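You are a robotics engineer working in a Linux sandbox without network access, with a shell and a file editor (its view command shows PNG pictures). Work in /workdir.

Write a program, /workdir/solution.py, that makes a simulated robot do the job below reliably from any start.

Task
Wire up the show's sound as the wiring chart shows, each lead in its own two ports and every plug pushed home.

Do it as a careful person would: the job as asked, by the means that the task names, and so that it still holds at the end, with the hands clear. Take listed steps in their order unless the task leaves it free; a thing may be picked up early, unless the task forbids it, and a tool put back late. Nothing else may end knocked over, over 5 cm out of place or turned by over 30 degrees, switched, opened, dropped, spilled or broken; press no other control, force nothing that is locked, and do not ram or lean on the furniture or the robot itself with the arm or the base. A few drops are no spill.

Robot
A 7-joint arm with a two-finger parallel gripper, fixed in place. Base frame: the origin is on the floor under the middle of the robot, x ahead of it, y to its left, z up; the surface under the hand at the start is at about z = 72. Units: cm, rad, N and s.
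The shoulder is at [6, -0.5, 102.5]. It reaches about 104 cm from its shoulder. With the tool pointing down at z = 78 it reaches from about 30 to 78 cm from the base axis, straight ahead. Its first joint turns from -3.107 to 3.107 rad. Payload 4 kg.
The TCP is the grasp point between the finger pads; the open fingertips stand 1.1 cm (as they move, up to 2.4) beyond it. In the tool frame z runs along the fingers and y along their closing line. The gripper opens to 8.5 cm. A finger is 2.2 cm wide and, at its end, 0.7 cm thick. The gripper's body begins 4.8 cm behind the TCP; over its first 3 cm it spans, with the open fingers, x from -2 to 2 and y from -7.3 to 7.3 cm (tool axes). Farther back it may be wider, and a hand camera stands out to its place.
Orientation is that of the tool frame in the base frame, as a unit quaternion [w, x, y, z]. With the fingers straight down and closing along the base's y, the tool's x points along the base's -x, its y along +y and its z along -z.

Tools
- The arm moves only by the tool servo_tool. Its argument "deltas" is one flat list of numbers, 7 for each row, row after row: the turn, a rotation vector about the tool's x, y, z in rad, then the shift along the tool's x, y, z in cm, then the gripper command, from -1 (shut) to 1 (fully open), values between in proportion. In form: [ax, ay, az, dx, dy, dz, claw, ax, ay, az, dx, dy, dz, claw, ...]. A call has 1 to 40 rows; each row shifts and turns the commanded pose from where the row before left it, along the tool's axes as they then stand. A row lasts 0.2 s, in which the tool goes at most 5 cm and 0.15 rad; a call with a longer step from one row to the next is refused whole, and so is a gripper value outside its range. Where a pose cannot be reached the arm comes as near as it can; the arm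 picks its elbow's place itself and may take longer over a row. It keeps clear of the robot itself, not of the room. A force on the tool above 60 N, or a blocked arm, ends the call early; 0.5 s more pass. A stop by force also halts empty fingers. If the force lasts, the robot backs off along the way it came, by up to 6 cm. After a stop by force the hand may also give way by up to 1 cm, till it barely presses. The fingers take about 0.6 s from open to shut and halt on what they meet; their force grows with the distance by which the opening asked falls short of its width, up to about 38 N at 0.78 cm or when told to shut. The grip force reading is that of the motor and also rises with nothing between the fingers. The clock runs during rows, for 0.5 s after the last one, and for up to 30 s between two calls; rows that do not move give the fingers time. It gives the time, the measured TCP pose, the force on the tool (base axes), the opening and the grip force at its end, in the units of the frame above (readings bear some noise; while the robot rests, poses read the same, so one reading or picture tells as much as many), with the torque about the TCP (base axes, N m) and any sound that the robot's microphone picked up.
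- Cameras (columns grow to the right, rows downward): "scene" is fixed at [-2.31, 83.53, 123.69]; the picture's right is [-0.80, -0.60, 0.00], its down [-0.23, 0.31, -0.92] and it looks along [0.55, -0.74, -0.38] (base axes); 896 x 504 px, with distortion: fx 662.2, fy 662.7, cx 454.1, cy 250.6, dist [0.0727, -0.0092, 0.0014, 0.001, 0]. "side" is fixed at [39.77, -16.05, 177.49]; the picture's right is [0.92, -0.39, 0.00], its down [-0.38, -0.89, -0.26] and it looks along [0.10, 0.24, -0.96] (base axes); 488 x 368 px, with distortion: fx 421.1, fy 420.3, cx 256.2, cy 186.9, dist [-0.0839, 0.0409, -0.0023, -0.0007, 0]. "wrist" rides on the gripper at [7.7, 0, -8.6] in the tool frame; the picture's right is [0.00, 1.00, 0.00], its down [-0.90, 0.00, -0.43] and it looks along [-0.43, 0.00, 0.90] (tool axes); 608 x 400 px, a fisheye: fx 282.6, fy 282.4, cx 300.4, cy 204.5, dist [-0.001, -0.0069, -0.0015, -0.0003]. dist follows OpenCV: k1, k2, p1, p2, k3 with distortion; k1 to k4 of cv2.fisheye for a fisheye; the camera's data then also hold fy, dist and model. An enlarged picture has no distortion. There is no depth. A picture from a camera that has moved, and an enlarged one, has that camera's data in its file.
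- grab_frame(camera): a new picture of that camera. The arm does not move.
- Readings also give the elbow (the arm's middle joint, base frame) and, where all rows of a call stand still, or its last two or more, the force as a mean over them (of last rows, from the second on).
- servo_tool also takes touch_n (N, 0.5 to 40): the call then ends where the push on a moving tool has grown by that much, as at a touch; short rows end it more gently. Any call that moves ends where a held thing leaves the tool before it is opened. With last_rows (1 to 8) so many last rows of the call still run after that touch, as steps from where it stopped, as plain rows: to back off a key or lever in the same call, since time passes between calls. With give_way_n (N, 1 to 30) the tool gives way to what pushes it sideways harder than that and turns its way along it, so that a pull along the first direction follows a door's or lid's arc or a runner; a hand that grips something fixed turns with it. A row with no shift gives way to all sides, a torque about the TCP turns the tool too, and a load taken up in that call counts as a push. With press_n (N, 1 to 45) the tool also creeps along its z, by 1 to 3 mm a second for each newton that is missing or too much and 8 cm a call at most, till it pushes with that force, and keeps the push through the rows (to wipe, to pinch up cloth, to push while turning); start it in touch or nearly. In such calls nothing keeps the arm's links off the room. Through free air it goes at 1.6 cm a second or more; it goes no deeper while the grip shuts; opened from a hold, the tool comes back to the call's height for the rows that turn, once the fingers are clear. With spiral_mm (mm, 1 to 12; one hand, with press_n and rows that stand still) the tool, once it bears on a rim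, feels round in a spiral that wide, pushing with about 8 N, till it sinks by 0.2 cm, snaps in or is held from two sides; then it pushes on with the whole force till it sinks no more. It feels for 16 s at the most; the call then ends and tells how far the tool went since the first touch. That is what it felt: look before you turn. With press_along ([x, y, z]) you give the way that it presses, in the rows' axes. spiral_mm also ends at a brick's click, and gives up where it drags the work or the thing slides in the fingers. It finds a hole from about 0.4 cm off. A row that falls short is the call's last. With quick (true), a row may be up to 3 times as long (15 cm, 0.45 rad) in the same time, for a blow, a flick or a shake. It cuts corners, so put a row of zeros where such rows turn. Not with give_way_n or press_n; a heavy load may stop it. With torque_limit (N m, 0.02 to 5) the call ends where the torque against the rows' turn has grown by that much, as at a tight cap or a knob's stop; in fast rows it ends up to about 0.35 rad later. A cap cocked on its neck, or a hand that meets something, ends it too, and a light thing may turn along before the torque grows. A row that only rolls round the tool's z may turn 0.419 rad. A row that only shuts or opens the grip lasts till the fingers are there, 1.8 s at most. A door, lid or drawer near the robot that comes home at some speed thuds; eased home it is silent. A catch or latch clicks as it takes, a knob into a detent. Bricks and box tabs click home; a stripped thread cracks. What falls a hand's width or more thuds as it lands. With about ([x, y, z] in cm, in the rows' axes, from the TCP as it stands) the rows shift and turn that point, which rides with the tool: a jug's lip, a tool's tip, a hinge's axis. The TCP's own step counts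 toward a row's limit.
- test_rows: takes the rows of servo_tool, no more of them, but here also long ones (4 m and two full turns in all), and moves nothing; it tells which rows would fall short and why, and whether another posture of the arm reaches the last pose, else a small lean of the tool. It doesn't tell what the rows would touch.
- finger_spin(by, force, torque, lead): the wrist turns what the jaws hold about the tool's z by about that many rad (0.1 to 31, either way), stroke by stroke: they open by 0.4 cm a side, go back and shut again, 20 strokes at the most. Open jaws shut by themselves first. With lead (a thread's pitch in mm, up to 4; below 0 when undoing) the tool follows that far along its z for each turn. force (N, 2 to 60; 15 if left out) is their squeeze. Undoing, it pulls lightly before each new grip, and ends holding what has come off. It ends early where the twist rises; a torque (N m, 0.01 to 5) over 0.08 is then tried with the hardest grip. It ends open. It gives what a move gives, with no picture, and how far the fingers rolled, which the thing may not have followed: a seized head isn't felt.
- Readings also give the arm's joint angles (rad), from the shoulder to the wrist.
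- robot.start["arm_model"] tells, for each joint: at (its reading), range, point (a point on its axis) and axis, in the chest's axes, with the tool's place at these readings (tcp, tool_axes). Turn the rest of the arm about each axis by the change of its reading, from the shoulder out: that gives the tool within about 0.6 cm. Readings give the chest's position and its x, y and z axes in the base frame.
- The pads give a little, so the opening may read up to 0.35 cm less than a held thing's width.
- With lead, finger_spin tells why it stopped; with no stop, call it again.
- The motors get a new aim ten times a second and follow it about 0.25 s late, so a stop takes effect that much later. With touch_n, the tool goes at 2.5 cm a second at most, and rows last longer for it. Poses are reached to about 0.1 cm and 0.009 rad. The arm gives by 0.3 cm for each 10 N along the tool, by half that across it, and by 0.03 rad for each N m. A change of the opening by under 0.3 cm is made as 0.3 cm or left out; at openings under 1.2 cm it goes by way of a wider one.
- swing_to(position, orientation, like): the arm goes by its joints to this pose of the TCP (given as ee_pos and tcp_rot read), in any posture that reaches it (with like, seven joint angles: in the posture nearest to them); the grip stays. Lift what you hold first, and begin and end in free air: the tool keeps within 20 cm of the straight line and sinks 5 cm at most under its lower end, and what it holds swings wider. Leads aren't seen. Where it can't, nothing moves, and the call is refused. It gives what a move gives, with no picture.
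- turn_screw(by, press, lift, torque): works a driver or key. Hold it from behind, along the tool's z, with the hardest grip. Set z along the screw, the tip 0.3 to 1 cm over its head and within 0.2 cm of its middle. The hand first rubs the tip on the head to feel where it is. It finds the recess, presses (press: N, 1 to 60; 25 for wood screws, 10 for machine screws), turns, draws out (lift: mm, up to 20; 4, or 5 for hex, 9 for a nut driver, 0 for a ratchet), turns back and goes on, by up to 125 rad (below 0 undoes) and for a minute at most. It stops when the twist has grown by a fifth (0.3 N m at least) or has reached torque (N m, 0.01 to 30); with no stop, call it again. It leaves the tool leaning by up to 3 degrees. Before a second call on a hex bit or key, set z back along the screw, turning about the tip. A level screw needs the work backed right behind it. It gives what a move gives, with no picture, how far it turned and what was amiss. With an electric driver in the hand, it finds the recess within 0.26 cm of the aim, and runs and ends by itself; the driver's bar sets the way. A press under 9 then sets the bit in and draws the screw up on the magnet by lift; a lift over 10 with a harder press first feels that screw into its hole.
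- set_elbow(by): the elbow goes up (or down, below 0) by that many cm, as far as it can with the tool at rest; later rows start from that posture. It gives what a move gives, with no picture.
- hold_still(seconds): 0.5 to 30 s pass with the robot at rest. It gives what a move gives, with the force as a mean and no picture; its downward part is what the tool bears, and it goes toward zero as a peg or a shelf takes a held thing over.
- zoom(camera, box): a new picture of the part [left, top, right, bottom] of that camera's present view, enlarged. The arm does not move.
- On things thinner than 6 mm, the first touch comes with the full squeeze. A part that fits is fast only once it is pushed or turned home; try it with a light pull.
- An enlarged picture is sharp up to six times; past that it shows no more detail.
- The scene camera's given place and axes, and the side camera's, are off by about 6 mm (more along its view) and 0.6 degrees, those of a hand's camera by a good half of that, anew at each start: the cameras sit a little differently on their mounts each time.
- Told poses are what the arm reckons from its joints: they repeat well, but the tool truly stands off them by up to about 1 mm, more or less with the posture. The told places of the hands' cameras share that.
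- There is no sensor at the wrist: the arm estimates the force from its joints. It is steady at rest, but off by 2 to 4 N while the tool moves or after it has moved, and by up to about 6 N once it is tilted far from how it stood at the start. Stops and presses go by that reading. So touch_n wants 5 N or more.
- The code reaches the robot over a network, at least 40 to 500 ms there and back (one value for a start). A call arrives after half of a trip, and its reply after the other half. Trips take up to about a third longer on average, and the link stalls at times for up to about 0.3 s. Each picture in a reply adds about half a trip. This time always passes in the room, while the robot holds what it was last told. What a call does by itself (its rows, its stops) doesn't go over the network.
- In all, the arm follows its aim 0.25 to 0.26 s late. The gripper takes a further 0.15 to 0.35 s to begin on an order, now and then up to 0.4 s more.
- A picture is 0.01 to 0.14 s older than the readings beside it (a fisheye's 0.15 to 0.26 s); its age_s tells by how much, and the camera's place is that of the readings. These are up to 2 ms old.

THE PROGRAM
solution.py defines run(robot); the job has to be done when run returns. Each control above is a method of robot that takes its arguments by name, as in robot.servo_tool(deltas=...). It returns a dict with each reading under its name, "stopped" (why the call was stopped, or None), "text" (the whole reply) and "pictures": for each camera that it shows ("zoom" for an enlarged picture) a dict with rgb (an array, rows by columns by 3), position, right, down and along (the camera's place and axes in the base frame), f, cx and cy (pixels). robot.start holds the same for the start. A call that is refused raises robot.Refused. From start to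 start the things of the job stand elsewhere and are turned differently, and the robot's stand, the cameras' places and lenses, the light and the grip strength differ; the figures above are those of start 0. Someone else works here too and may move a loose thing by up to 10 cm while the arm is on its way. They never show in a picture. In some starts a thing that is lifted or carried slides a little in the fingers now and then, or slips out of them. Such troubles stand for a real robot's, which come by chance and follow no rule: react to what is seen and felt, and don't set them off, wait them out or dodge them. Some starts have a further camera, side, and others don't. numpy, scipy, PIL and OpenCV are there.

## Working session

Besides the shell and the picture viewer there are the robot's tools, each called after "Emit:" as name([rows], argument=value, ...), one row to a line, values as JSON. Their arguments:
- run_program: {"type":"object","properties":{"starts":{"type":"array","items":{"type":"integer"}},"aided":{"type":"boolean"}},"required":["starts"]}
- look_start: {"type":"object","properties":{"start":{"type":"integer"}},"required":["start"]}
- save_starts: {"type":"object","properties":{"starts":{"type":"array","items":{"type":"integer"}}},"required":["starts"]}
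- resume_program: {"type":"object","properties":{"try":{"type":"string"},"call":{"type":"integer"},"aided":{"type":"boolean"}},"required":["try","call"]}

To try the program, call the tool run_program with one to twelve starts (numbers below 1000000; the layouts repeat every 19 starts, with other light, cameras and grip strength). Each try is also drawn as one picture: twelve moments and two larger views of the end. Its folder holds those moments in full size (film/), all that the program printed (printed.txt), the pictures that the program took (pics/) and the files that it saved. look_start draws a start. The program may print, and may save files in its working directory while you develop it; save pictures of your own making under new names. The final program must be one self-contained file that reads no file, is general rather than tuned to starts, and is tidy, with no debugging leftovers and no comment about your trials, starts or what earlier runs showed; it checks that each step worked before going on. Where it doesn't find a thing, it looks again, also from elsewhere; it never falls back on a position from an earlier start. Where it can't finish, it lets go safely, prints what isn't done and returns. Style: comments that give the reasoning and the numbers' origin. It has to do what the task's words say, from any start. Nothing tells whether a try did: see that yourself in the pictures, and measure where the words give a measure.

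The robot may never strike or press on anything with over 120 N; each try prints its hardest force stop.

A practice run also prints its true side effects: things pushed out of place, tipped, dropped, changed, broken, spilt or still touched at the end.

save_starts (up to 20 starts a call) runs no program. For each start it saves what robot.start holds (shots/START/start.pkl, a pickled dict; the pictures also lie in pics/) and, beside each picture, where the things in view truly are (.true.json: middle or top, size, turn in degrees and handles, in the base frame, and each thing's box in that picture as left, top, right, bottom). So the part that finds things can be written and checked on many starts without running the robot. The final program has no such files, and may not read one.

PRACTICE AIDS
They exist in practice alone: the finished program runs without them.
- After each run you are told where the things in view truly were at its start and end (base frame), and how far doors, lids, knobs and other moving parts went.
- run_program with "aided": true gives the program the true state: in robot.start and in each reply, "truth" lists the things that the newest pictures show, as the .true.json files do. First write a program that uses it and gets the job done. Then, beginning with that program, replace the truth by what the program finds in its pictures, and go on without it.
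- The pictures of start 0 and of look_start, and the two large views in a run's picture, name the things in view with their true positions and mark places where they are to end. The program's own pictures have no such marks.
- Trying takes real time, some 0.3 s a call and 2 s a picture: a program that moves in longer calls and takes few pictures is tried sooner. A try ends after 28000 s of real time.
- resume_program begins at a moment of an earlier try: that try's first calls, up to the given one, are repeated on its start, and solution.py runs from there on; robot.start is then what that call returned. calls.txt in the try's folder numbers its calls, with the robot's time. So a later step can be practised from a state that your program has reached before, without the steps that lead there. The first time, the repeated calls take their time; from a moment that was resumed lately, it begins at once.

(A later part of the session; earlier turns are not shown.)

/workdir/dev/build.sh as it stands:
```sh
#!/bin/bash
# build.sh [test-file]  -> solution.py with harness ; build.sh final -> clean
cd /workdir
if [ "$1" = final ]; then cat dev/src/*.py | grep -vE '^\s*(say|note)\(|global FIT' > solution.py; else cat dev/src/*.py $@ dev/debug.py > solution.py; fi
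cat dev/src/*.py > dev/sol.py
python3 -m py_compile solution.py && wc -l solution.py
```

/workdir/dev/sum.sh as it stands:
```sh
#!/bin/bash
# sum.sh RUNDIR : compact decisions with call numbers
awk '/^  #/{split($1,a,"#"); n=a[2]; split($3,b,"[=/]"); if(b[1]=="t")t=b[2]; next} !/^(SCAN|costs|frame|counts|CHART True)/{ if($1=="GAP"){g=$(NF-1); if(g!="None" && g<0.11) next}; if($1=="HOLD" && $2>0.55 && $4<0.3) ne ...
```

```bash
cd /workdir && cat dev/src/g_work.py
```

```text
# ------------------------------------------------------------------------------ the work

# How far a barrel may seem to stand from its port, in cm.  A picture tells it to 0.1 or 0.2;
# a plug that the catch hasn't taken stops 0.3 or more short.  One that was heard to snap in
# gets the benefit of the doubt.
HOME, HOME_IF_HEARD = 0.2, 0.26
TOUCH = 12      # N; well over the force reading's error, which is up to 6
STEPS = 60      # twelve plugs, with four more tries for each


class Job:
    """Takes the plugs to their ports, one by one."""

    def __init__(self, arm, desk, wiring):
        self.arm, self.desk, self.wiring = arm, desk, wiring
        self.planner = Planner(arm, desk)
        self.colours = {name: colour for colour, ends in wiring.items() for name in ends}
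        self.sizes = {colour: MINI if desk.ports[ends[0]][1] > 0 else JACK for colour, ends in wiring.items()}
        self.tries = dict.fromkeys(wiring, 0)       # steps spent on a lead since it last got on
        self.heard = set()                          # ports whose catch was heard to snap
        self.troubles = []

    def open_ports(self, colour):
        return [name for name in self.wiring[colour] if name not in self.desk.plugged]

    def outer_port(self, colour):
        return max(self.open_ports(colour), key=lambda name: abs(self.desk.ports[name][1]))

    def anchor(self, colour):
        """The place of the port that already holds one end of this lead, or None."""
        return next((self.desk.ports[name] for name in self.wiring[colour] if name in self.desk.plugged), None)

    def is_home(self, name):
        gap = self.desk.plugged.get(name)
        return gap is not None and gap < (HOME_IF_HEARD if name in self.heard else HOME)

    # Getting about.

    def is_clear(self, way, margin):
        """Whether the hand keeps that margin through the poses, or what it has at their ends."""
        poses = np.concatenate([np.linspace(a, b, 2 + int(np.linalg.norm((b - a) * (1, 1, 1, 12, 12, 12)) / 1.5))
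                                for a, b in zip(way, way[1:])])
        clear = self.desk.clearance(poses, self.arm.opening)
        return clear.min() > min(margin, clear[0] - 0.1, clear[-1] - 0.1)

    def travel(self, goal):
        """Take the empty hand to a pose, straight or else by way of a height above the boxes."""
        arm = self.arm

        def raised(pose):
            return np.r_[min(pose[0], -4), pose[1], max(pose[2], 18), pose[3:]]

        ways = [[goal], [raised(goal), goal], [raised(arm.aim), goal], [raised(arm.aim), raised(goal), goal]]
        for way in ways:
            if self.is_clear([arm.aim, *way], 1.5) and arm.can(*way):
                break
        else:
            self.tidy_posture(goal)
            way = ways[1]
            if not arm.can(*way):
                raise Trouble("a pose is out of reach")
        if not arm.arrive(*way):
            self.rise()
            raise Trouble("the arm was stopped on its way")

    def rise(self):
        """Lift the empty hand gently, to a height that no cord reaches from its ports.

        A loop of cord can catch round the fingertips, and a pull only tightens it.  It drops
        off when the hand goes low and towards the ports, which gives it slack.
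        """
        arm = self.arm
        for aside in (0, -6, 12, -6):
            arm.move(np.r_[min(arm.aim[0], -8), arm.aim[1], max(arm.aim[2], 26), arm.aim[3:]], step=2, touch_n=TOUCH)
            slack = np.r_[-10, arm.aim[1] + aside, 7, arm.aim[3], 0, 0]
            if not (arm.reply["stopped"] and self.is_clear([arm.aim, slack], 1.0) and arm.can(slack)):
                return
            say('SLACK')
            arm.move(slack, rest=STILL)

    def tidy_posture(self, near):
        """Go by the joints into the plain posture, high up and far from the boxes."""
        arm = self.arm
        arm.move(np.r_[min(arm.aim[0], -6), arm.aim[1], max(arm.aim[2], 26), arm.aim[3:]])
        arm.swing(np.r_[-15, np.clip(near[1], -28, 28), 28, near[3], 0, 0])

    # Looking.

    def tile(self, low, high, height, yaw=0.0, x=None):
        """A view of a part of the table from above it, with that part's corners."""
        low, high = np.maximum(low, (-STRIP - 1, -99)), np.minimum(high, (0, 99))
        corners = grid((low[0], high[0] + 0.3), (low[1], high[1]), [0])
        middle = (low + high) / 2
        pose = viewing_pose(self.arm, corners, (x or min(middle[0], -6), middle[1], height), yaw)
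        self.travel(pose)
        if height > 30 and not self.arm.is_plain():
            go_high(self.arm, pose)
        return self.arm.look(corners), low, high

    def top_view(self, tiles):
        loose = {colour: (size, len(self.open_ports(colour))) for colour, size in self.sizes.items()
                 if self.open_ports(colour)}
        note('top', tiles=[(len(_SPY.log), t[0].picture, t[1], t[2]) for t in tiles], plugged=dict(self.desk.plugged))
        return TopView(tiles, loose, [self.desk.ports[name] for name in self.desk.plugged])

    def scan(self):
        """The whole table before the boxes, in overlapping tiles.

        After each trouble the camera changes between two sets of places.  The second is
        farther back, and so sees under the plugs that are in their ports.
        """
        stations, half, x = (((27, -2, -31), 17, None), ((33, 11, -12, -36), 14, -23))[len(self.troubles) % 2]
        return self.top_view([self.tile((-STRIP - 1, y - half), (0, y + half), 38, x=x)
                              for y in stations[::1 if self.arm.aim[1] > 0 else -1]])

    def look_again(self, grasp):
        """A close view of a plug that is about to be taken, and the plug as seen in it."""
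        plug = grasp.plug
        top = self.top_view([self.tile(plug.middle[:2] - 6, plug.middle[:2] + 6, 27, grasp.pose[3])])
        for seen in top.plugs:
            if seen.colour == plug.colour and np.linalg.norm(seen.middle - plug.middle) < 1.1:
                return top, seen
        self.planner.failed.append(grasp)
        raise Trouble(f"the {plug.colour} plug is not where it was seen")

    def gap_at(self, name):
        """How far the plug in this port stands out, or None if none is seen from three sides."""
        port = self.desk.ports[name]
        patch = port + grid((-6.5, 0.5), (-2.5, 2.5), (-1, 1))
        for aside in (0, -7, 7):
            self.travel(viewing_pose(self.arm, patch, port + (-6, aside, 24)))
            note('seat', name=name)
            gap = measure_gap(self.arm.look(patch), port, self.sizes[self.colours[name]])
            say('GAP', name, gap, FIT)
            if gap is not None:
                return gap
        return None

    # Handling.

    @contextlib.contextmanager
    def holding(self, grasp):
        """Take hold of a thing on the table.  Whatever happens then, let go in the end."""
        arm = self.arm
        arm.opening = grasp.opening
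        self.planner.failed.append(grasp)       # if the place comes up again, this didn't work
        self.travel(grasp.above(7))
        try:
            if not (arm.arrive(grasp.above(1.6), step=1.5, touch_n=TOUCH)
                    and arm.move(grasp.pose, step=0.6, rest=2, touch_n=TOUCH)):
                raise Trouble("the arm was stopped over the table")
            # The arm is soft: on a cord, 0.45 cm thick, it stays high and feels next to nothing.
            if arm.measured()[2] > grasp.pose[2] + (0.3 if grasp.kind == "cord" else 0.2):
                raise Trouble("a finger came down on something")
            if grasp.kind in ("plug", "edge"):
                arm.grip(0.0)
            else:
                # A little lower still.  That puts some 5 N on a cord, and keeps leaning fingers
                # on the table as they shut.
                arm.move(shifted(grasp.pose, (0, 0, -0.12)), rest=1)
                if grasp.kind == "barrel":
                    arm.opening = 0.0
                    arm.move(arm.aim, rest=6)
            if grasp.kind != "cord":
                self.check_grip(CORD_R if grasp.kind == "edge" else grasp.plug.size[0])
            yield
        finally:
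            self.let_go(grasp.opening and grasp.opening + 0.4)

    def is_held(self, radius):
        # The pads give, so the reading may be up to 0.35 short.
        return -0.35 < self.arm.reply["opening"] - 2 * radius < 0.15

    def check_grip(self, radius):
        if not self.is_held(radius):
            raise Trouble(f"the fingers are {self.arm.reply['opening']:.2f} cm apart, not {2 * radius:.2f}")

    def let_go(self, opening):
        """Open the fingers, if they are shut on something, and draw them straight back."""
        arm = self.arm
        if arm.opening == 0 < opening:
            arm.grip(opening)
        arm.aim = arm.measured()
        away = shifted(arm.aim, (-0.5 * (arm.aim[0] > -3 and arm.aim[2] > 2), 0, 0))
        arm.move(away, shifted(away, -7 * tool_axes(away)[:, 2]), step=2)

    def shift(self, top, grasp):
        """Get a plug out into the open, by its barrel or by its cord."""
        arm, plug = self.arm, grasp.plug
        if grasp.kind == "barrel":      # there is little room round it, so look closely
            rough, grasp = grasp, self.planner.barrel_pinch(*self.look_again(grasp))
            if grasp is None:
                self.planner.failed.append(rough)
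                raise Trouble("seen from close by, the plug can't be pinched")
            grasp.plug = plug
            self.planner.set_goal(top, top.trace(plug), grasp, self.anchor(plug.colour))
            way = [grasp.above(HOP), shifted(grasp.goal, (0, 0, HOP)), shifted(grasp.goal, (0, 0, 0.2))]
        else:
            way = [shifted(grasp.goal, (0, 0, -0.12))]
        say('SHIFT', grasp.kind, plug.colour, plug.middle[:2], np.degrees(wrap(plug.yaw)), 'at', grasp.pose[:3], np.degrees(wrap(grasp.pose[3:])), 'behind', grasp.behind, 'cost', grasp.cost, 'by', (grasp.goal - grasp.pose)[:2], np.degrees(grasp.goal[3] - grasp.pose[3]))
        with self.holding(grasp):
            if not (self.is_clear([arm.aim, *way], 0.3) and arm.can(*way)):
                raise Trouble("no way to an open place was found")
            arm.move(*way, step=0.6, touch_n=15)        # a snag stops the hand before it can tear
        self.rise()

    def haul(self, grasp):
        """Get a plug that hangs over the table's edge back onto the table.

        Sliding its cord wouldn't do: let go, it runs back under the plug's weight.
        """
        arm = self.arm
        way = self.planner.hoisting_way(grasp, self.anchor(grasp.plug.colour))
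        say('HAUL', grasp.plug.colour, grasp.pose[:3], np.degrees(grasp.pose[3:]), *[np.r_[p[:3], np.degrees(p[4:])].round() for p in way[1:]])
        with self.holding(grasp):
            for pose in way:
                if not (self.is_clear([arm.aim, pose], 0.5) and arm.move(pose, step=1.0, touch_n=15)):
                    raise Trouble(f"the {grasp.plug.colour} cord could not be hauled up")
        self.rise()

    def carry(self, first, last):
        """Take a plug through the first poses, turn it well away from the boxes and go on
        through the last ones.  It passes over the cords that arch out of the ports."""
        arm = self.arm
        for x, z in ((-10, 6.5), (-8, 8), (-13, 6.5), (-7, 12), (-10, 16)):
            out, turned = [np.r_[min(pose[0], x), pose[1], z, pose[3:]] for pose in (first[-1], last[0])]
            for middle in ([turned], [out, turned]):
                way = [*first, *middle, *last]
                if self.is_clear([first[-1], *middle, last[0]], 1.0) and arm.can(*way):
                    if not arm.arrive(*way, step=2.5):
                        raise Trouble("the plug slipped out, or the arm was stopped")
                    return
        raise Trouble("no way was found to carry the plug")

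    def press(self, name, rows=3, **options):
        """Push the plug in the fingers into that port; True if it was heard to snap in."""
        arm = self.arm
        reply = arm.call("servo_tool", deltas=arm.deltas([np.zeros(6)] * rows),
                         press_along=tool_axes(arm.aim)[0].tolist(), **options)
        arm.aim = arm.measured()
        self.heard.discard(name)
        if "snap" in reply["text"]:
            self.heard.add(name)
        return name in self.heard

    def before_port(self, hold, port, back):
        """The hand's pose that has the barrel's front that far before the port."""
        roll = self.planner.port_roll(hold, port, slack=0.4)
        if roll is None:
            raise Trouble("the port can't be reached with the plug held like this")
        return self.arm.unwound(hold.pose(port - (back, 0, 0), roll))

    def line_up(self, grasp, hold, port):
        """Measure the plug in the fingers, and set its pin 1.5 cm before the port.

        It may have lain askew on a cord, or have slid on the way.  Gives the new hold.
        """
        arm, size = self.arm, grasp.plug.size
        for _ in range(3):
            self.check_grip(size[0])
            ends = hold.at(np.array([-BARREL - SLEEVE, size[2] + 1.2]))[:, None] + [(0, -1.5, 0), (0, 1.5, 0)]
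            note('hand', hold=hold, plug=grasp.plug, pose=arm.measured())
            view = arm.look(placed(arm.measured(), ends.reshape(-1, 3)))
            seen = measure_hold(view, arm.measured(), hold, size) or hold
            change, hold = np.linalg.norm(seen.at(size[2]) - hold.at(size[2])), seen
            say('HOLD', FIT, 'change', change, 'tilt', np.degrees(hold.tilt), hold.front)
            if change < 0.3:
                break
            arm.arrive(self.before_port(hold, port, size[2] + 1.5), step=1.2)
        return hold

    def insert(self, grasp, hold, name):
        """From before the port, feel for the hole with the pin and push it in."""
        arm, port, pin = self.arm, self.desk.ports[name], grasp.plug.size[2]
        for spiral in (3, 6):
            hold = self.line_up(grasp, hold, port)
            arm.move(self.before_port(hold, port, pin + 0.3), step=1.2)
            if self.press(name, press_n=PUSH, spiral_mm=spiral):
                return
            say('NOSNAP', placed(arm.aim, hold.front[None])[0] - port)
            if placed(arm.aim, hold.front[None])[0, 0] > 0.5 - pin:     # in, but not home
                return
            arm.arrive(shifted(arm.aim, (-1, 0, 0)), self.before_port(hold, port, pin + 1.5), step=1.2)
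        raise Trouble("the pin did not find the hole")

    def plug_in(self, rough, name):
        """Take a plug from the table to the port of that name."""
        arm, port = self.arm, self.desk.ports[name]
        top, plug = self.look_again(rough)
        grasp = self.planner.for_plugging(top, plug, port)
        if grasp is None or grasp.cost > rough.cost + 2:
            self.planner.failed.append(rough)
            raise Trouble("seen from close by, the plug can't be taken")
        say('GRASP', plug.colour, name, plug.middle[:2], grasp.pose[:3], np.degrees(wrap(grasp.pose[3:])), grasp.opening, 'cost', grasp.cost)
        pin = plug.size[2]
        with self.holding(grasp):
            grasp.pose = arm.measured()
            hold, lifted = grasp.hold(), [grasp.above(6)]
            from_tip = np.arange(0, pin + 1, 0.1)
            crossed = from_tip[top.read(top.heights(plug), plug.at(BARREL / 2 + pin - from_tip)) > 0]
            if len(crossed):
                # Draw the pin out from under the cord that crosses it, or it would hook it.
                back = np.r_[-(crossed.max() + 0.7) * heading(plug.yaw), 0, 0, 0]
                say('BACKOUT', back[:2])
                if self.is_clear([arm.aim, grasp.above(0.3) + back], 0.3):
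                    lifted = [grasp.above(0.3) + back, grasp.above(6) + back]
            try:
                self.carry(lifted, [self.before_port(hold, port, pin + 1.5)])
                self.insert(grasp, hold, name)
            except Trouble:
                say('PUTBACK')
                if self.is_held(plug.size[0]) and arm.aim[2] > 2:      # lay it back, don't drop it
                    self.carry([shifted(arm.aim, (-3, 0, 0))], [grasp.above(6), grasp.above(0.5)])
                raise
        self.desk.plugged[name] = None
        self.see_home(name, push_anyway=name not in self.heard)
        self.planner.failed.remove(grasp)
        self.tries[plug.colour] = 0

    def push_home(self, name, gap):
        """Take a plug that stands out of its port again, and push it as hard as a plug needs.

        The hand starts with more tilt, as it sags more.
        """
        arm, tilt = self.arm, rad(23)
        hold = Hold(Hold((0, 0, -0.45), tilt).at(BARREL / 2 + 0.9), tilt)
        del self.desk.plugged[name]     # no obstacle, for now
        try:
            pose = self.before_port(hold, self.desk.ports[name], gap)
            arm.opening = 2.4
            self.travel(shifted(pose, -7 * tool_axes(pose)[:, 2]))
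            if arm.arrive(pose, step=1.5):
                arm.grip(0.0)
                if self.is_held(self.sizes[self.colours[name]][0]):
                    # If the plug doesn't sink under the spiral's light push, that call runs
                    # out without ever pushing hard.
                    if not (self.press(name, press_n=HARD_PUSH, spiral_mm=3) or arm.reply["stopped"]):
                        self.press(name, rows=15, press_n=HARD_PUSH)
                    say('AGAIN', name, gap, name in self.heard)
            self.let_go(2.4)
        finally:
            self.desk.plugged[name] = gap

    def see_home(self, name, push_anyway=False):
        """Look at a port, and push its plug again if it stands out, twice at the most."""
        for pushes_left in (2, 1, 0):
            gap = self.gap_at(name)
            if gap is None:
                self.desk.plugged.pop(name, None)
                raise Trouble(f"there is no plug in {name}")
            self.desk.plugged[name] = gap
            if not pushes_left or (self.is_home(name) and not push_anyway):
                return
            self.push_home(name, gap)
            push_anyway = False

    # Choosing.

    def fetch(self, top, colour):
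        """Deal with a lead whose loose plug isn't seen."""
        tries, anchor = self.tries[colour], self.anchor(colour)
        if tries == 1:
            raise Trouble(f"no {colour} plug is seen")     # so first look from elsewhere
        for name in self.open_ports(colour) if tries % 4 == 3 else []:
            if self.gap_at(name) is not None:       # it is in after all
                return self.see_home(name)
        ends = [end for end in top.cord_ends(colour, self.sizes[colour])
                if anchor is None or np.linalg.norm((end.middle - anchor)[:2] - (-2, 0)) > 4]
        say('ENDS', colour, [end.middle[:2].round(1) for end in ends])
        grasp = least_cost(self.planner.edge_pinch(top, end) for end in ends if end.middle[0] < 1 - STRIP)
        if grasp:
            return self.haul(grasp)
        grasp = ends and self.planner.for_shifting(top, ends[tries % len(ends)], anchor)
        if not grasp:
            raise Trouble(f"neither a {colour} plug nor a hold on its cord is seen")
        self.shift(top, grasp)

    def step(self):
        """Look at the table and do the next thing that brings a plug to its port."""
        top = self.scan()
        # Where faint plugs have led to nothing, they are set aside for a while.
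        loose = {colour: [plug for plug in top.plugs if plug.colour == colour
                          and (plug.score > SURE or self.tries[colour] % 4 < 2)]
                 for colour in self.wiring if self.open_ports(colour)}
        say('SCAN', ' '.join('%s(%.1f %.1f %d %.2f)' % (p.colour[0], *p.middle[:2], np.degrees(wrap(p.yaw)), p.score) for p in top.plugs))

        def urgency(colour):
            # Every lead first gets one end in, after which it can't fall off the table.  The
            # outermost ports go first, so that no plug has to cross a cord that is tied
            # down.  Then the plugs nearest the boxes follow, before more cords arch over
            # them.  One that is cramped there can't wait.  A lead that keeps giving trouble
            # is put off.
            nearest = max((plug.middle[0] for plug in loose[colour]), default=0)
            if self.anchor(colour) is None:
                return self.tries[colour] // 6, 1, -abs(self.desk.ports[self.outer_port(colour)][1])
            return self.tries[colour] // 6, 0 if nearest > -6.5 else 2, -nearest

        colour = min(loose, key=urgency)
        self.tries[colour] += 1
        plugs = loose[colour]
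        if not plugs:
            return self.fetch(top, colour)
        # The first plug is best the one nearer the table's edge, and goes to the outer port:
        # that way its cord drags the second plug least, and not over the edge.
        name = self.outer_port(colour)
        outermost = min(plug.middle[0] for plug in plugs)

        def best(grasps):
            return min(filter(None, grasps), default=None, key=lambda grasp: (
                grasp.cost + min(0.15 * (grasp.plug.middle[0] - outermost), 0.6) + 2 * (grasp.plug.score < SURE)))

        grasp = best(self.planner.for_plugging(top, plug, self.desk.ports[name]) for plug in plugs)
        if grasp is None or grasp.cost > 2:
            shift = best(self.planner.for_shifting(top, plug, self.anchor(colour)) for plug in plugs)
            say('costs', colour, grasp and grasp.cost, shift and (shift.kind, round(shift.cost, 2)))
            if shift and (grasp is None or shift.cost < grasp.cost):
                return self.shift(top, shift)
        if grasp is None:
            raise Trouble(f"no hold on the {colour} lead is found")
        self.plug_in(grasp, name)

    def work(self):
        """Plug everything in, then look at each port again: later cords tug at earlier plugs."""
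        for _ in range(STEPS):
            try:
                if len(self.desk.plugged) < len(self.colours):
                    self.step()
                    continue
                for name in self.desk.ports:
                    self.see_home(name)
                break
            except (Trouble, self.arm.robot.Refused) as trouble:
                say('TROUBLE', trouble)
                self.troubles.append(trouble)

    def undone(self):
        """A line for each port that isn't as the chart shows."""
        return [f"the {colour} plug is not {'known to be home in' if name in self.desk.plugged else 'in'} {name}"
                for name, colour in self.colours.items() if not self.is_home(name)]


def run(robot):
    arm = Arm(robot)
    try:
        desk = Desk(find_ports(arm))
        note('ports', ports=desk.ports)
        wiring = read_chart(arm)
        say('CHART', wiring == WIRING or wiring)
    except (Trouble, robot.Refused) as trouble:
        print(f"Not done: nothing is plugged in, as {trouble}.")
        return
    job = Job(arm, desk, wiring)
    job.work()
    arm.move(np.r_[min(arm.aim[0], -10), arm.aim[1], max(arm.aim[2], 25), arm.aim[3:]])
    undone = job.undone()
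    if not undone:
        print("All six leads are plugged in as the chart shows.")
        return
    print(f"Not done: {'; '.join(undone)}.")
    if job.troubles:
        print(f"The last thing to go wrong was that {job.troubles[-1]}.")
```

```bash
cd /workdir && dev/sum.sh runs/031_start52 170 | sed -n '1,200p' | awk '{split($1,a,"#"); if (a[2]+0>=300 && a[2]+0<=620) print}' | grep -vE "HOLD|GAP"
```

```text
#314 t430 TROUBLE no orange plug is seen
#333 t453 ENDS orange [array([-14.7, -15.4])]
#333 t453 SHIFT cord orange [-14.7 -15.4] 86.6 at [-15.2 -25.3 0.2] [145.1 0 0] behind 9.9 cost 2.5 by [6 -4] 0.0
#351 t504 TROUBLE it found no way there; nothing moved
#370 t528 TROUBLE seen from close by, the plug can't be taken
#377 t550 TROUBLE it found no way there; nothing moved
#392 t567 SHIFT cord white [-25.5 -23.3] 138.8 at [-22.2 -25.6 0.2] [43.8 -5 0] behind 3.9 cost 1.9 by [4 2] 0.0
#415 t608 GRASP white RECORDER A [-20.6 -20.8] [-20.4 -21.2 0.4] [113.9 17 3] 2.4 cost 0.2
#440 t643 TROUBLE no white plug is seen
#459 t669 TROUBLE it found no way there; nothing moved
#474 t686 ENDS white [array([-25 , -25.4])]
#474 t686 SHIFT cord white [-24.9 -25.4] 162.6 at [-19.3 -27.2 0.2] [22.6 -5 0] behind 5.9 cost 3.2 by [9 1] 0.0
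#503 t729 ENDS white [array([-9.1, -41.6]), array([-14 , -25.3])]
#503 t729 SHIFT cord white [-13.9 -25.2] 116.6 at [-12.7 -28.9 0.2] [-23.3 0 0] behind 3.9 cost 2.1 by [-1 4] 0.0
#508 t740 TROUBLE a finger came down on something
#516 t760 TROUBLE it found no way there; nothing moved
#535 t784 GRASP green MIXER B [-8.8 -9.7] [-8.5 -10.1 0.3] [122.7 17 0] 2.4 cost 0.0
#566 t829 GRASP orange MIXER MON [-11.7 -15.0] [-11.7 -15.5 0.3] [94.1 17 0] 2.4 cost 0.0
#594 t869 SHIFT barrel red [-13.6 25.3] -99.1 at [-13.7 25.3 0.0] [80.9 7 0] behind 0.0 cost 1.6 by [-3 -14] 45.0
#616 t915 SHIFT cord red [-14.9 12.4] -92.3 at [-14.9 16.8 0.2] [-46.3 0 0] behind 4.4 cost 2.1 by [0 -4] 0.0
```

```bash
cd /workdir && dev/sum.sh runs/031_start56 170 | awk '{split($1,a,"#"); if (a[2]+0>=320 && a[2]+0<=520) print}' | grep -vE "HOLD|GAP"; echo; dev/sum.sh runs/031_start41 170 | awk '{split($1,a,"#"); if (a[2]+0>=420 && a[2]+0<=520) print}'; cat dev/show.sh dev/sum.sh
```

```text
#347 t602 TROUBLE no hold on the red lead is found
#363 t627 TROUBLE no hold on the red lead is found
#378 t650 TROUBLE no hold on the red lead is found
#395 t677 TROUBLE no hold on the red lead is found
#412 t704 TROUBLE seen from close by, the plug can't be pinched
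#428 t732 TROUBLE no hold on the red lead is found
#444 t756 GRASP blue MIXER IN 3 [-15.1 8.7] [-15.2 9.1 0.3] [-71.4 17 0] 2.2 cost 0.1
#473 t805 GRASP orange MIXER MON [-15.2 -24.0] [-15.2 -24.5 0.4] [82.2 17 3] 2.4 cost 0.4
#506 t864 GRASP white MIXER A [-20.0 -2.0] [-19.7 -2.4 0.3] [120.9 17 0] 2.4 cost 0.0

#424 t754 GRASP white MIXER A [-13.2 -8.3] [-13.2 -8.5 0.4] [101.1 17 -3] 2.4 cost 0.9
#429 t764 BACKOUT [0.2 -3.4]
#454 t805 GRASP red MIXER IN 2 [-18.8 14.6] [-18.8 15.1 0.4] [-85.4 13 -6] 2.2 cost 1.6
#462 t822 PUTBACK
#464 t826 TROUBLE the fingers are 0.0 cm apart, not 1.2
#480 t854 SHIFT barrel red [-16.7 14.2] -82.1 at [-16.7 14.0 0.2] [109.0 0 12] behind 0.0 cost 1.6 by [3 -4] 15.0
#506 t905 GRASP red MIXER IN 2 [-13.8 10.2] [-14.0 10.7 0.3] [-63.1 17 0] 2.2 cost 0.0
show () 
{ 
    awk -v a=$2 -v b=$3 '/^  #/{split($1,x,"#"); n=x[2]+0} n>=a && n<=b' runs/$1/debug.txt | grep -v zoom | sed -E 's/q=\[[^]]*\]//; s/stops so far: [0-9], the hardest at [0-9]+ N//; s/; the commanded pose is now the measured one//; s/  +/ /g' | cut -c1-${4:-300}
}
#!/bin/bash
# sum.sh RUNDIR : compact decisions with call numbers
awk '/^  #/{split($1,a,"#"); n=a[2]; split($3,b,"[=/]"); if(b[1]=="t")t=b[2]; next} !/^(SCAN|costs|frame|counts|CHART True)/{ if($1=="GAP"){g=$(NF-1); if(g!="None" && g<0.11) next}; if($1=="HOLD" && $2>0.55 && $4<0.3) next; print "#" n, "t" t, $0}' $1/debug.txt | sed -E 's/\[ +/[/g; s/ +\]/]/g; s/  +/ /g; s/([0-9]\.[0-9])[0-9]/\1/g; s/\. / /g; s/\.\]/]/g' | cut -c1-${2:-130}
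```

```bash
cd /workdir && source dev/show.sh; show 031_start52 340 378 260; grep -n "SCAN\|costs" runs/031_start56/debug.txt | sed -n '8,30p' | cut -c1-260
```

```text
 #341 servo t=470/600 [ -9.58 -29.19 0.33] [145. 1. 0.] F[-5. 2. 5.] o=0.00 {'touch_n': 15} 
 #342 servo t=472/605 [ -9.35 -29.29 7.17] [145. 0. 0.] F[-1. -2. -1.] o=0.00 
 #343 servo t=480/612 [ -9.47 -29.29 25.87] [145. 0. 0.] F[ 1. -1. -1.] o=0.00 {'touch_n': 12} 
 #345 servo t=483/615 [-22.85 -41.63 24.83] [90. 10. -0.] F[ 0. -1. 1.] o=0.00 
 #346 servo t=484/616 [-22.77 -41.71 24.94] [90. 10. -0.] F[-0. -1. -0.] o=0.00 
 #348 servo t=485/616 [-22.77 -41.71 24.94] [90. 10. -0.] F[-0. -1. -0.] o=0.00 
 #350 servo t=489/620 [ -0.04 -43.93 41.95] [-6. 58. 0.] F[-1. -1. 2.] o=0.00 
 #351 swing t=504/630 [ -0.11 -43.84 42.03] [-6. 58. -0.] F[1. 0. 4.] o=0.00 
TROUBLE it found no way there; nothing moved
 #353 servo t=507/632 [-18.44 -31.28 26.24] [ 0. -0. 0.] F[-0. -1. 1.] o=0.00 
 #356 servo t=510/636 [-20.26 -2.23 25.13] [ 0. 10. 0.] F[-1. -2. 1.] o=0.00 
 #357 servo t=511/637 [-20.15 -2.24 25.01] [ 0. 10. -0.] F[-1. -2. 1.] o=0.00 
 #359 servo t=513/638 [-20.14 -2.24 25.01] [ 0. 10. -0.] F[-1. -2. 1.] o=0.00 
 #360 swing t=515/640 [-20.2 -2.23 24.95] [ 0. 10. -0.] F[ 0. -2. 1.] o=0.00 
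 #361 servo t=517/641 [-20.2 -2.23 25.07] [-0. 10. 0.] F[ 1. -3. 1.] o=0.00 
 #364 servo t=519/644 [-24.02 24.19 25.51] [-1. 10. 15.] F[-0. -1. 0.] o=0.00 
 #365 servo t=521/645 [-24.19 24.17 25.42] [-0. 10. 15.] F[-0. -2. 1.] o=0.00 
SCAN r(-13.7 25.3 -98 1.00) b(-20.7 15.7 -103 0.65) w(-26.8 -24.8 149 0.45) g(-8.7 -9.2 122 0.98) o(-12.1 -14.7 96 0.58)
 #368 servo t=526/651 [-20.57 -28.6 13.9 ] [135. 10. -0.] F[-2. -2. 2.] o=0.00 
 #369 servo t=528/652 [-20.64 -28.59 13.95] [135. 10. 0.] F[-2. -3. 1.] o=0.00 
TROUBLE seen from close by, the plug can't be taken
 #372 servo t=531/655 [-22.78 -41.66 24.96] [90. 10. 0.] F[-0. -1. 1.] o=0.00 
 #374 servo t=532/656 [-22.78 -41.66 24.96] [90. 10. 0.] F[-0. -0. 1.] o=0.00 
 #376 servo t=536/660 [ -0.01 -43.78 42. ] [-6. 58. -0.] F[ 1. -0. 2.] o=0.00 
 #377 swing t=550/670 [ -0.09 -43.87 41.97] [-6. 58. 0.] F[ 2. -1. 3.] o=0.00 
TROUBLE it found no way there; nothing moved
197:SCAN r(-11.9 27.8 -84 0.81) b(-15.2 8.7 -71 0.99) y(-7.3 14.6 -109 0.92) y(-3.7 13.4 -110 0.73) w(-21.7 -5.3 93 1.00) g(-8.0 -12.4 85 0.97) o(-15.1 -24.0 81 0.90)
222:SCAN r(-12.0 27.8 -82 0.80) b(-15.1 8.7 -70 0.99) y(-3.5 13.4 -95 0.78) w(-21.7 -5.3 93 0.99) g(-8.0 -12.4 84 0.97) o(-15.1 -24.0 81 0.91)
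223:costs yellow None ('barrel', np.float64(1.76))
243:SCAN r(-12.0 27.8 -80 0.40) b(-15.1 8.7 -70 0.99) y(-7.7 12.2 -87 0.93) w(-21.7 -5.3 93 0.97) g(-8.0 -12.4 86 0.98) o(-15.1 -24.1 83 0.92)
270:SCAN r(-11.9 27.8 -82 0.79) b(-15.2 8.7 -71 0.99) w(-21.7 -5.3 93 0.96) g(-8.1 -12.4 86 0.97) o(-15.1 -24.1 80 0.92)
301:SCAN r(-12.0 27.8 -84 0.81) b(-15.1 8.7 -70 1.00) w(-20.0 -2.0 120 0.99) o(-15.1 -24.1 80 0.96)
302:costs red None None
315:SCAN r(-11.9 27.8 -82 0.88) b(-15.1 8.7 -70 1.00) w(-20.0 -1.9 119 0.98) o(-15.1 -24.1 80 0.93)
316:costs red None None
329:SCAN r(-11.9 27.8 -83 0.80) b(-15.1 8.7 -70 0.99) w(-20.1 -2.0 120 0.98) o(-15.1 -24.1 81 0.96)
330:costs red None None
344:SCAN r(-11.9 27.8 -83 0.87) b(-15.1 8.6 -70 1.00) w(-20.0 -1.9 119 0.95) o(-15.1 -24.0 79 0.91)
345:costs red None None
357:SCAN r(-11.9 27.8 -82 0.80) b(-15.1 8.7 -70 0.99) w(-20.1 -2.0 120 1.00) o(-15.1 -24.1 80 0.96)
358:costs red None ('barrel', np.float64(14.23))
373:SCAN r(-11.9 27.8 -84 0.86) b(-15.1 8.6 -70 1.00) w(-20.0 -1.9 119 0.99) o(-15.1 -24.1 79 0.89)
374:costs red None None
385:SCAN r(-11.9 27.8 -83 0.79) b(-15.1 8.7 -71 0.99) w(-20.1 -2.0 120 1.00) o(-15.1 -24.1 82 0.95)
410:SCAN r(-12.0 27.8 -84 0.99) w(-20.1 -2.0 120 0.99) o(-15.1 -24.0 81 0.98)
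440:SCAN r(-12.0 27.9 -83 0.98) w(-20.1 -2.0 120 0.97)
464:SCAN r(-12.0 27.8 -84 0.99)
465:costs red None ('barrel', np.float64(2.75))
484:SCAN r(-14.8 23.7 -80 1.00)
```

```bash
cd /workdir && source dev/show.sh; grep -n "hardest at 6\|hardest at [1-9][0-9]" runs/031_start41/debug.txt | head -2 | cut -c1-400; show 031_start41 454 466 300; cat dev/debug.py | head -80
```

```text
406:  #459 servo t=816/1108 [-18.82  15.12   0.88] [-85.  13.  -6.] F[-2.  2.  5.] o=1.15 q=[-0.4  1.1  0.2  1.1 -0.1  1.2 -2.5]  stops so far: 1, the hardest at 68 N | stopped in row 1: the force on the tool passed its limit at 68 N (the readings are from after the stop); the commanded pose is now the measured one
407:  #461 servo t=821/1113 [-4.68  7.36  4.65] [ 0. 13.  0.] F[-0.  0.  1.] o=0.00 q=[-0.7  0.8 -0.1  1.6  0.4  0.6 -1.2]  stops so far: 1, the hardest at 68 N
GRASP red MIXER IN 2 [-18.8 14.65] [-18.85 15.15 0.47] [-85.47 13. -6. ] 2.2 cost 1.6
 #456 servo t=809/1097 [-18.04 15.16 7.46] [-85. 13. -6.] F[-2. 2. -1.] o=2.21 
 #457 servo t=812/1099 [-18.63 15.15 2.06] [-85. 13. -6.] F[-1. 0. 1.] o=2.21 {'touch_n': 12} 
 #458 servo t=814/1103 [-18.75 15.16 0.48] [-85. 13. -6.] F[-1. 2. 1.] o=2.21 {'touch_n': 12} 
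 #459 servo t=816/1108 [-18.82 15.12 0.88] [-85. 13. -6.] F[-2. 2. 5.] o=1.15 | stopped in row 1: the force on the tool passed its limit at 68 N (the readings are from after the stop)
 #461 servo t=821/1113 [-4.68 7.36 4.65] [ 0. 13. 0.] F[-0. 0. 1.] o=0.00 
 #462 servo t=822/1114 [-4.78 7.32 4.3 ] [-0. 13. 0.] F[-1. -0. 1.] o=0.00 
PUTBACK
 #463 servo t=824/1115 [-4.77 7.31 4.29] [-0. 13. 0.] F[-1. -1. 1.] o=2.60 
 #464 servo t=826/1116 [-6.4 7.35 11.15] [-0. 13. 0.] F[0. 1. 1.] o=2.60 
TROUBLE the fingers are 0.00 cm apart, not 1.20
 #466 servo t=830/1119 [-22.77 27.58 26.11] [90. 10. -0.] F[-1. 0. 1.] o=2.60 

# ---- development harness (not part of the final program)
import pickle as _pk, time as _tm, traceback as _tb
_OUT = open('debug.txt', 'w')
def say(*a):
    print(*[x.round(2) if isinstance(x, np.ndarray) else round(float(x), 2) if isinstance(x, float) else x for x in a], file=_OUT, flush=True)
class _Spy:
    def __init__(s, robot):
        s._r = robot; s.log = []; s.Refused = robot.Refused; s.start = robot.start; s.t0 = _tm.time(); s.clock = 0
    def __getattr__(s, name):
        f = getattr(s._r, name)
        def g(**k):
            r = f(**k); n = len(s.log) + 1
            s.log.append((name, k, r))
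            if 'ee_pos' in r:
                s.clock = r['clock']
                extra = [l for l in r['text'].split('\n') if not l.startswith(('clock','ee_pos','tcp_rot','wrist_force','mean force','moment','opening','grip_force','joint','elbow','chest'))]
                a = globals().get('_ARM'); p = ''
                if a is not None:
                    a.reply = r; m = a.measured(); p = '%s %s F%s' % (m[:3].round(2), np.degrees(wrap(m[3:])).round(0), a.force().round(0))
                say('  #%d %s t=%.0f/%.0f %s o=%.2f q=%s %s %s' % (n, name[:5], r['clock'], _tm.time() - s.t0, p, r['opening'], np.round(r['joint angles'], 1), {x: y for x, y in k.items() if x in ('press_n','spiral_mm','touch_n')} or '', ' | '.join(extra)[:330]))
            elif name == 'test_rows':
                if 'every row' not in r['text']: say('  #%d test: %s' % (n, r['text'][:200].replace('\n', ' | ')))
            else: say('  #%d %s' % (n, name))
            return r
        return g
_init = Arm.__init__
def _spy_init(self, robot):
    _init(self, robot); globals()['_ARM'] = self
Arm.__init__ = _spy_init
_NOTES = []
def note(kind, **k):
    _NOTES.append((kind, len(_SPY.log), {a: (dict(vars(b)) if hasattr(b, '__dict__') else b) for a, b in k.items()}))
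_run = run
def run(robot):
    np.set_printoptions(suppress=True, linewidth=200)
    global _SPY
    _SPY = spy = _Spy(robot)
    try: _run(spy)
    except Exception: say(_tb.format_exc()); print(_tb.format_exc()[-300:])
    a = globals().get('_ARM')
    _pk.dump(dict(start=robot.start, log=spy.log, notes=_NOTES, frame=a and (*a.frame.origin[:2], a.frame.yaw), mount=a and a.mount), open('log.pkl', 'wb'))
```

```bash
cd /workdir && for d in runs/0[12][0-9]_* runs/03*; do f=$d/debug.txt; [ -f $f ] && grep -oE "passed its limit at [0-9]+ N" $f | awk -v d=$d '{print $5, d}'; done | sort -n | tail -20; ls runs/031_start41; cat runs/031_start41/printed.txt
```

```text
60 runs/018_start10
60 runs/022_start21
65 runs/014_start11
68 runs/021_start30
68 runs/031_start41
71 runs/023_start29
75 runs/023_start29
calls.txt
debug.txt
film
film.png
log.pkl
pics
printed.txt
solution.py
All six leads are plugged in as the chart shows.
```

```bash
cd /workdir && grep -hE "TROUBLE" runs/02[1-9]*/debug.txt runs/03*/debug.txt | sed -E 's/(red|blue|green|white|orange|yellow)/C/g; s/[0-9.]+/N/g' | sort | uniq -c | sort -rn; grep -h "#34[5-9]\|#35[01]" runs/031_start52/debug.txt | cut -c1-200
```

```text
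     45 TROUBLE neither a C plug nor a hold on its cord is seen
     32 TROUBLE the arm was stopped on its way
     11 TROUBLE seen from close by, the plug can't be taken
     11 TROUBLE no C plug is seen
      9 TROUBLE a finger came down on something
      6 TROUBLE no hold on the C lead is found
      6 TROUBLE it found no way there; nothing moved
      4 TROUBLE the arm was stopped over the table
      4 TROUBLE the C plug is not where it was seen
      3 TROUBLE the fingers are N cm apart, not N
      3 TROUBLE no way to an open place was found
      1 TROUBLE the port can't be reached with the plug held like this
      1 TROUBLE the plug slipped out, or the arm was stopped
      1 TROUBLE seen from close by, the plug can't be pinched
      1 TROUBLE no way was found to carry the plug
  #345 servo t=483/615 [-22.85 -41.63  24.83] [90. 10. -0.] F[ 0. -1.  1.] o=0.00 q=[-1.9  0.5 -2.   2.2  0.3  1.2  1.3]  
  #346 servo t=484/616 [-22.77 -41.71  24.94] [90. 10. -0.] F[-0. -1. -0.] o=0.00 q=[-1.9  0.5 -2.   2.2  0.3  1.2  1.3]  
  #348 servo t=485/616 [-22.77 -41.71  24.94] [90. 10. -0.] F[-0. -1. -0.] o=0.00 q=[-1.9  0.5 -2.   2.2  0.3  1.2  1.3]  
  #350 servo t=489/620 [ -0.04 -43.93  41.95] [-6. 58.  0.] F[-1. -1.  2.] o=0.00 q=[-3.1  0.4 -2.9  2.3  0.1  0.2 -0. ]  
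  #351 swing t=504/630 [ -0.11 -43.84  42.03] [-6. 58. -0.] F[1. 0. 4.] o=0.00 q=[-0.1 -0.4  0.   2.3 -0.1  0.2  0.1]  
```

```bash
cd /workdir && for d in 023_start29 021_start30 014_start11; do echo == $d; grep -B2 -A1 "passed its limit" runs/$d/debug.txt | sed -E 's/q=\[[^]]*\]//; s/stops so far.*N \|//; s/\(the readings.*//' | cut -c1-220; done; grep -h "#35[3-9]\|#36[01]" runs/031_start52/debug.txt | cut -c1-200
```

```text
== 023_start29
GRASP red MIXER IN 2 [-8.77 42.52] [-8.93 42.05  0.35] [70.94 17.    0.  ] 2.2 cost 0.32
  #430 servo t=822/842 [-8.96 42.09  7.44] [71. 19.  0.] F[-2. -9.  3.] o=2.20   
  #431 servo t=824/843 [-6.74 41.39  7.62] [68. 20. -4.] F[-40. -33.  -2.] o=2.20    stopped in row 4: the force on the tool passed its limit at 75 N 
TROUBLE the arm was stopped on its way
--
GRASP red MIXER IN 2 [-8.38 43.4 ] [-8.6  42.95  0.41] [63.74 20.    0.  ] 2.2 cost 1.5
  #613 servo t=1164/1176 [-8.59 42.92  7.78] [63. 23.  1.] F[-2. -8.  5.] o=2.20   stops so far: 1, the hardest at 75 N
  #614 servo t=1166/1177 [-8.65 43.08  8.28] [63. 25. -4.] F[-35. -34.  -2.] o=2.20    stopped in row 4: the force on the tool passed its limit at 71 N 
TROUBLE the arm was stopped on its way
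== 021_start30
  #178 servo t=223/247 [-4.97 19.66  3.16] [37.  1. -0.] F[-9. -3. 27.] o=0.00   
  #179 servo t=224/252 [-4.91 19.67  2.8 ] [37.  1.  0.] F[-14.  -1.  43.] o=0.00   
  #180 servo t=226/255 [-5.07 19.76  3.2 ] [37.  2.  0.] F[-12.  -1.  18.] o=0.26    stopped in row 4: the force on the tool passed its limit at 68 N 
  #181 servo t=227/259 [-4.95 19.64  9.42] [37.  1.  0.] F[-0. -0. -0.] o=0.00   stops so far: 1, the hardest at 68 N
== 014_start11
  #182 servo t=237/370 [-6.64 19.69  0.06] [-16.   0.   0.] F[-1.  2.  5.] o=1.51   
  #183 servo t=239/376 [-6.57 19.82  0.  ] [-16.   0.  -0.] F[1. 2. 4.] o=0.41   
  #185 servo t=242/393 [-6.18 20.    1.99] [-31.   1.   2.] F[  7.   4. -11.] o=0.23    stopped in row 9: the force on the tool passed its limit at 65 N 
  #186 servo t=244/403 [-6.13 20.05  1.78] [-31.   1.   2.] F[ 0.  2. -2.] o=1.57   stops so far: 1, the hardest at 65 N
  #353 servo t=507/632 [-18.44 -31.28  26.24] [ 0. -0.  0.] F[-0. -1.  1.] o=0.00 q=[-0.1 -0.1 -0.4  2.1 -0.   1.2 -0.3]  
  #354 zoom
  #356 servo t=510/636 [-20.26  -2.23  25.13] [ 0. 10.  0.] F[-1. -2.  1.] o=0.00 q=[ 0.6  0.4 -0.7  1.7  0.5  1.2 -1.5]  
  #357 servo t=511/637 [-20.15  -2.24  25.01] [ 0. 10. -0.] F[-1. -2.  1.] o=0.00 q=[ 0.6  0.4 -0.7  1.7  0.5  1.2 -1.5]  
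  #359 servo t=513/638 [-20.14  -2.24  25.01] [ 0. 10. -0.] F[-1. -2.  1.] o=0.00 q=[ 0.6  0.4 -0.7  1.7  0.5  1.2 -1.5]  
  #360 swing t=515/640 [-20.2   -2.23  24.95] [ 0. 10. -0.] F[ 0. -2.  1.] o=0.00 q=[ 1.2  0.3  0.   1.7  0.2  1.1 -1.2]  
  #361 servo t=517/641 [-20.2   -2.23  25.07] [-0. 10.  0.] F[ 1. -3.  1.] o=0.00 q=[ 1.2  0.3  0.   1.7  0.2  1.1 -1.2]  
```

```bash
cd /workdir && grep -l Traceback runs/*/debug.txt; cp -r dev/src dev/src_v7; dev/build.sh final; awk 'length>100' solution.py | wc -l; awk 'length>110' solution.py | wc -l;  awk 'length>120' solution.py | wc -l; grep -nE "_SPY|WIRING|FIT|say|note\(" solution.py; cat dev/t5.py; cat dev/resume.sh
```

```text
1820 solution.py
75
20
1
51:    """A step did not work; the text says what was seen or felt."""
936:PUSH, HARD_PUSH = 32, 45        # N; the task says that a plug takes 45 at the most

WIRING = {"red": ("HOST OUT", "MIXER IN 2"), "blue": ("GUEST OUT", "MIXER IN 3"), "yellow": ("STOVE OUT", "MIXER IN 1"),
          "white": ("MIXER A", "RECORDER A"), "green": ("MIXER B", "RECORDER B"), "orange": ("MIXER MON", "SPEAKER IN")}
STEPS = 45
#!/bin/bash
# resume.sh RUN CALL STEPS : build a solution.py that goes on with the job from that call
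cd /workdir
cat > dev/t6.py <<F

def run(robot):
    import pickle
    L = pickle.load(open('/workdir/runs/$1/log.pkl', 'rb')); now = robot.start; robot.start = L['start']
    arm = Arm(robot); arm.use_frame(Frame(*L['frame'])); arm.mount = L['mount']; arm.reply = now
    arm.aim = arm.unwound(arm.measured()); arm.opening = now['opening'] * (now['opening'] > 0.3)
    desk = Desk([k['ports'] for kd, n, k in L['notes'] if kd == 'ports'][0]); note('ports', ports=desk.ports)
    for kd, n, k in L['notes']:
        if kd == 'seat' and n <= $2: desk.plugged[k['name']] = 0.0
    global STEPS; STEPS = $3
    job = Job(arm, desk, WIRING); job.troubles = [0]*${4:-0}; job.work(); print(job.undone())
F
dev/build.sh dev/t5.py dev/t6.py
```

```bash
cd /workdir && for f in dev/src/*.py; do grep -vE '^\s*(say|note)\(' $f | awk -v f=$f 'length>104 {print f": "length": "$0}'; done
```

```text
dev/src/b_survey.py: 108:             if not (a > 6 and b < 5 * a and abs(cv2.contourArea(contour) / (np.pi * a * b / 4) - 1) < 0.04):
dev/src/b_survey.py: 109:             rings.append(ellipse_points(cv2.fitEllipse(ellipse_points(ellipse, edge).astype(np.float32)), 1))
dev/src/b_survey.py: 111:             radius = np.linalg.norm(rays - rays.mean(0), axis=1).max() * np.linalg.norm(middle - view.position)
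dev/src/b_survey.py: 106:             go_high(arm, viewing_pose(arm, patch, (-24, y, 40), arm.azimuth(np.array([-24, y, 0])) + 1.5))
dev/src/c_chart.py: 113:         if homography is not None and np.abs(cv2.perspectiveTransform(ideal[None], homography) - ends).max() < 4:
dev/src/c_chart.py: 106:     unlike = ((ink_columns(ink)[:, None, None] - [lettered(name) for name in PORT_PATTERN]) ** 2).mean(-1)
dev/src/d_leads.py: 108:     layers["white"] = np.clip((neutral.min(2) - ground) / room * 3 - 1, 0, 1) * (sum(layers.values()) < 0.3)
dev/src/d_leads.py: 108:         return ndimage.map_coordinates(layer, np.moveaxis(self.cells(points), -1, 0), order=1, output=float)
dev/src/d_leads.py: 119:         layers = [self.layers[colour] for colour in COLOURS if self.loose_ends[colour] == loose_ends and colour != but]
dev/src/d_leads.py: 105:         barrel = 2 * np.maximum(cv2.morphologyEx(own, cv2.MORPH_CLOSE, np.ones((4, 4))), 0.6 * other) - 1
dev/src/d_leads.py: 120:                 spots = (places[:, :2] @ [1, 1j])[:, None] + np.exp(1j * places[:, 2:]) * (grid(ahead, aside) @ [1, 1j])
dev/src/d_leads.py: 121:             tail = 0.75 * mean(sleeve, (-1.75, -1.95, -2.15), (-0.14, 0, 0.14)) + 0.25 * mean(barrel, (-2.7, -2.95), [0])
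dev/src/d_leads.py: 115:         places = np.array([(x, y, yaw) for x, y, _ in starts for yaw in rad(np.arange(0, 360, 12))]).reshape(-1, 3)
dev/src/d_leads.py: 105:             gap = np.linalg.norm(places[:, None, :2] - plug.at(np.linspace(-1.2, 1.2, 7))[:, :2], axis=2)
dev/src/d_leads.py: 111:                 self.draw(heights, plug.at(np.array([-2.2, 1.4 + pin - pin_r])), max(2 * pin_r, 0.5), r + 0.35)
dev/src/e_plan.py: 107:     parts += [flat(3.75 * np.exp(1j * rad(np.arange(0, 360, 30))), z) for z in (-11.4, -13, -15, -19, -26)]
dev/src/e_plan.py: 108:     parts += [grid([x], (-1.3, 1.3), [z]) for x, z in ((6.5, -11.5), (7.7, -11), (8.9, -10.4), (10, -12.8))]
dev/src/e_plan.py: 106:             ((-30, left + 16, -9), (30, 200, 200)),                                 # a stand by the table
dev/src/e_plan.py: 106:         boxes += [(self.ports[name] - (BARREL + SLEEVE + 2.5, 0.7, 0.7), self.ports[name] + (0, 0.7, 0.7))
dev/src/e_plan.py: 107:         return shifted(self.pose, height * (np.array([0, 0, 1]) - np.tan(roll) * heading(yaw + np.pi / 2)))
dev/src/e_plan.py: 105:     lowest = PAD * np.abs(np.sin(tilts)) * np.cos(rolls) + (opening / 2 + FINGER) * np.abs(np.sin(rolls))
dev/src/e_plan.py: 113:             chain[:, i] = chain[:, i - 1] + lengths[i - 1] * np.exp(1j * np.angle(chain[:, i] - chain[:, i - 1]))
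dev/src/e_plan.py: 108:                 cost = cost + np.maximum(1.5 - np.linalg.norm(poses[:, :2] - grasp.pose[:2], axis=1) / 2, 0)
dev/src/e_plan.py: 106:             grasps += [Grasp(kind, plug, poses[i], opening, cost[i] + max(0, margin + 0.5 - c), behind[i])
dev/src/e_plan.py: 105:         poses = np.array([[hold.pose(port - (back, 0, 0), roll) for back in (0, 4.5)] for roll in rolls])
dev/src/e_plan.py: 108:             cost = (self.crushing(top, heights, poses, opening, 2 * r) + 3 * np.abs(turn) + 2 * np.abs(roll)
dev/src/e_plan.py: 109:         return next((grasp for grasp in grasps[:60] if self.port_roll(grasp.hold(), port) is not None), None)
dev/src/e_plan.py: 106:         cost = (0.4 + self.crushing(top, top.heights(plug), poses, opening, opening - 0.4) + 8 * roll ** 2
dev/src/e_plan.py: 105:         i, turn, aside, tilt = grid(stretch, rad(np.arange(0, 360, 22.5)), (0, -1, 1), rad([0, 5, -5])).T
dev/src/e_plan.py: 112:         under = top.read(others, placed(poses, grid(np.linspace(-1.2, 1.2, 7), np.linspace(-1.1, 1.1, 7), [0])))
dev/src/e_plan.py: 113:         cost = (0.4 + 20 * under.mean(1) + 4 * (1 - own) + 0.08 * behind + 0.4 * np.abs(aside) + 5 * np.abs(tilt)
dev/src/e_plan.py: 108:         out, depth, yaw, tilt, roll = grid((1.45, 1.9), (1.5, 0.8), (0, np.pi), rad(np.arange(-30, 31, 10)),
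dev/src/e_plan.py: 116:             chain = np.r_[cord[np.linspace(held, 0, held // 8 + 2).astype(int)], plug.at([BARREL / 2])] @ [1, 1j, 0]
dev/src/e_plan.py: 113:         later = np.column_stack([flat(middles), np.angle(pointing), np.outer(np.ones(len(moves)), (rad(17), 0))])
dev/src/e_plan.py: 105:         cost += 1.5 * np.maximum(middles.real + 7.5, 0) + np.maximum(from_edge - STRIP - middles.real, 0)
dev/src/e_plan.py: 109:             cost += np.maximum(np.linalg.norm(poses[:, :3] - anchor, axis=1) + grasp.behind - CORD_LENGTH, 0)
dev/src/f_measure.py: 111:         parts = [rim(out, r, np.linspace(35, 145, 10)), rim(-BARREL - out, 0.88 * r, np.linspace(50, 130, 10)),
dev/src/f_measure.py: 114:         fit = outline_fit(view, size, placed(pose, hold.front + tried[:, :3] @ ways), along @ axes.T, width, True)
dev/src/f_measure.py: 116:     best, _ = best_of(pitches[:, None] + grid(np.linspace(-1.2, 1.2, 49), np.linspace(-0.9, 0.9, 10), (-0.04, 0.04),
dev/src/f_measure.py: 108:     trials = grid(np.arange(-0.15, size[2], 0.03), np.linspace(-0.16, 0.16, 9), np.linspace(-0.12, 0.12, 7))
dev/src/g_work.py: 110:         self.sizes = {colour: MINI if desk.ports[ends[0]][1] > 0 else JACK for colour, ends in wiring.items()}
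dev/src/g_work.py: 111:         return next((self.desk.ports[name] for name in self.wiring[colour] if name in self.desk.plugged), None)
dev/src/g_work.py: 113:         poses = np.concatenate([np.linspace(a, b, 2 + int(np.linalg.norm((b - a) * (1, 1, 1, 12, 12, 12)) / 1.5))
dev/src/g_work.py: 109:         ways = [[goal], [raised(goal), goal], [raised(arm.aim), goal], [raised(arm.aim), raised(goal), goal]]
dev/src/g_work.py: 117:             arm.move(np.r_[min(arm.aim[0], -8), arm.aim[1], max(arm.aim[2], 26), arm.aim[3:]], step=2, touch_n=TOUCH)
dev/src/g_work.py: 110:         stations, half, x = (((27, -2, -31), 17, None), ((33, 11, -12, -36), 14, -23))[len(self.troubles) % 2]
dev/src/g_work.py: 108:             raise Trouble(f"the fingers are {self.arm.reply['opening']:.2f} cm apart, not {2 * radius:.2f}")
dev/src/g_work.py: 105:             out, turned = [np.r_[min(pose[0], x), pose[1], z, pose[3:]] for pose in (first[-1], last[0])]
dev/src/g_work.py: 110:             ends = hold.at(np.array([-BARREL - SLEEVE, size[2] + 1.2]))[:, None] + [(0, -1.5, 0), (0, 1.5, 0)]
dev/src/g_work.py: 106:         grasp = least_cost(self.planner.edge_pinch(top, end) for end in ends if end.middle[0] < 1 - STRIP)
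dev/src/g_work.py: 114:                 grasp.cost + min(0.15 * (grasp.plug.middle[0] - outermost), 0.6) + 2 * (grasp.plug.score < SURE)))
dev/src/g_work.py: 113:         return [f"the {colour} plug is not {'known to be home in' if name in self.desk.plugged else 'in'} {name}"
```

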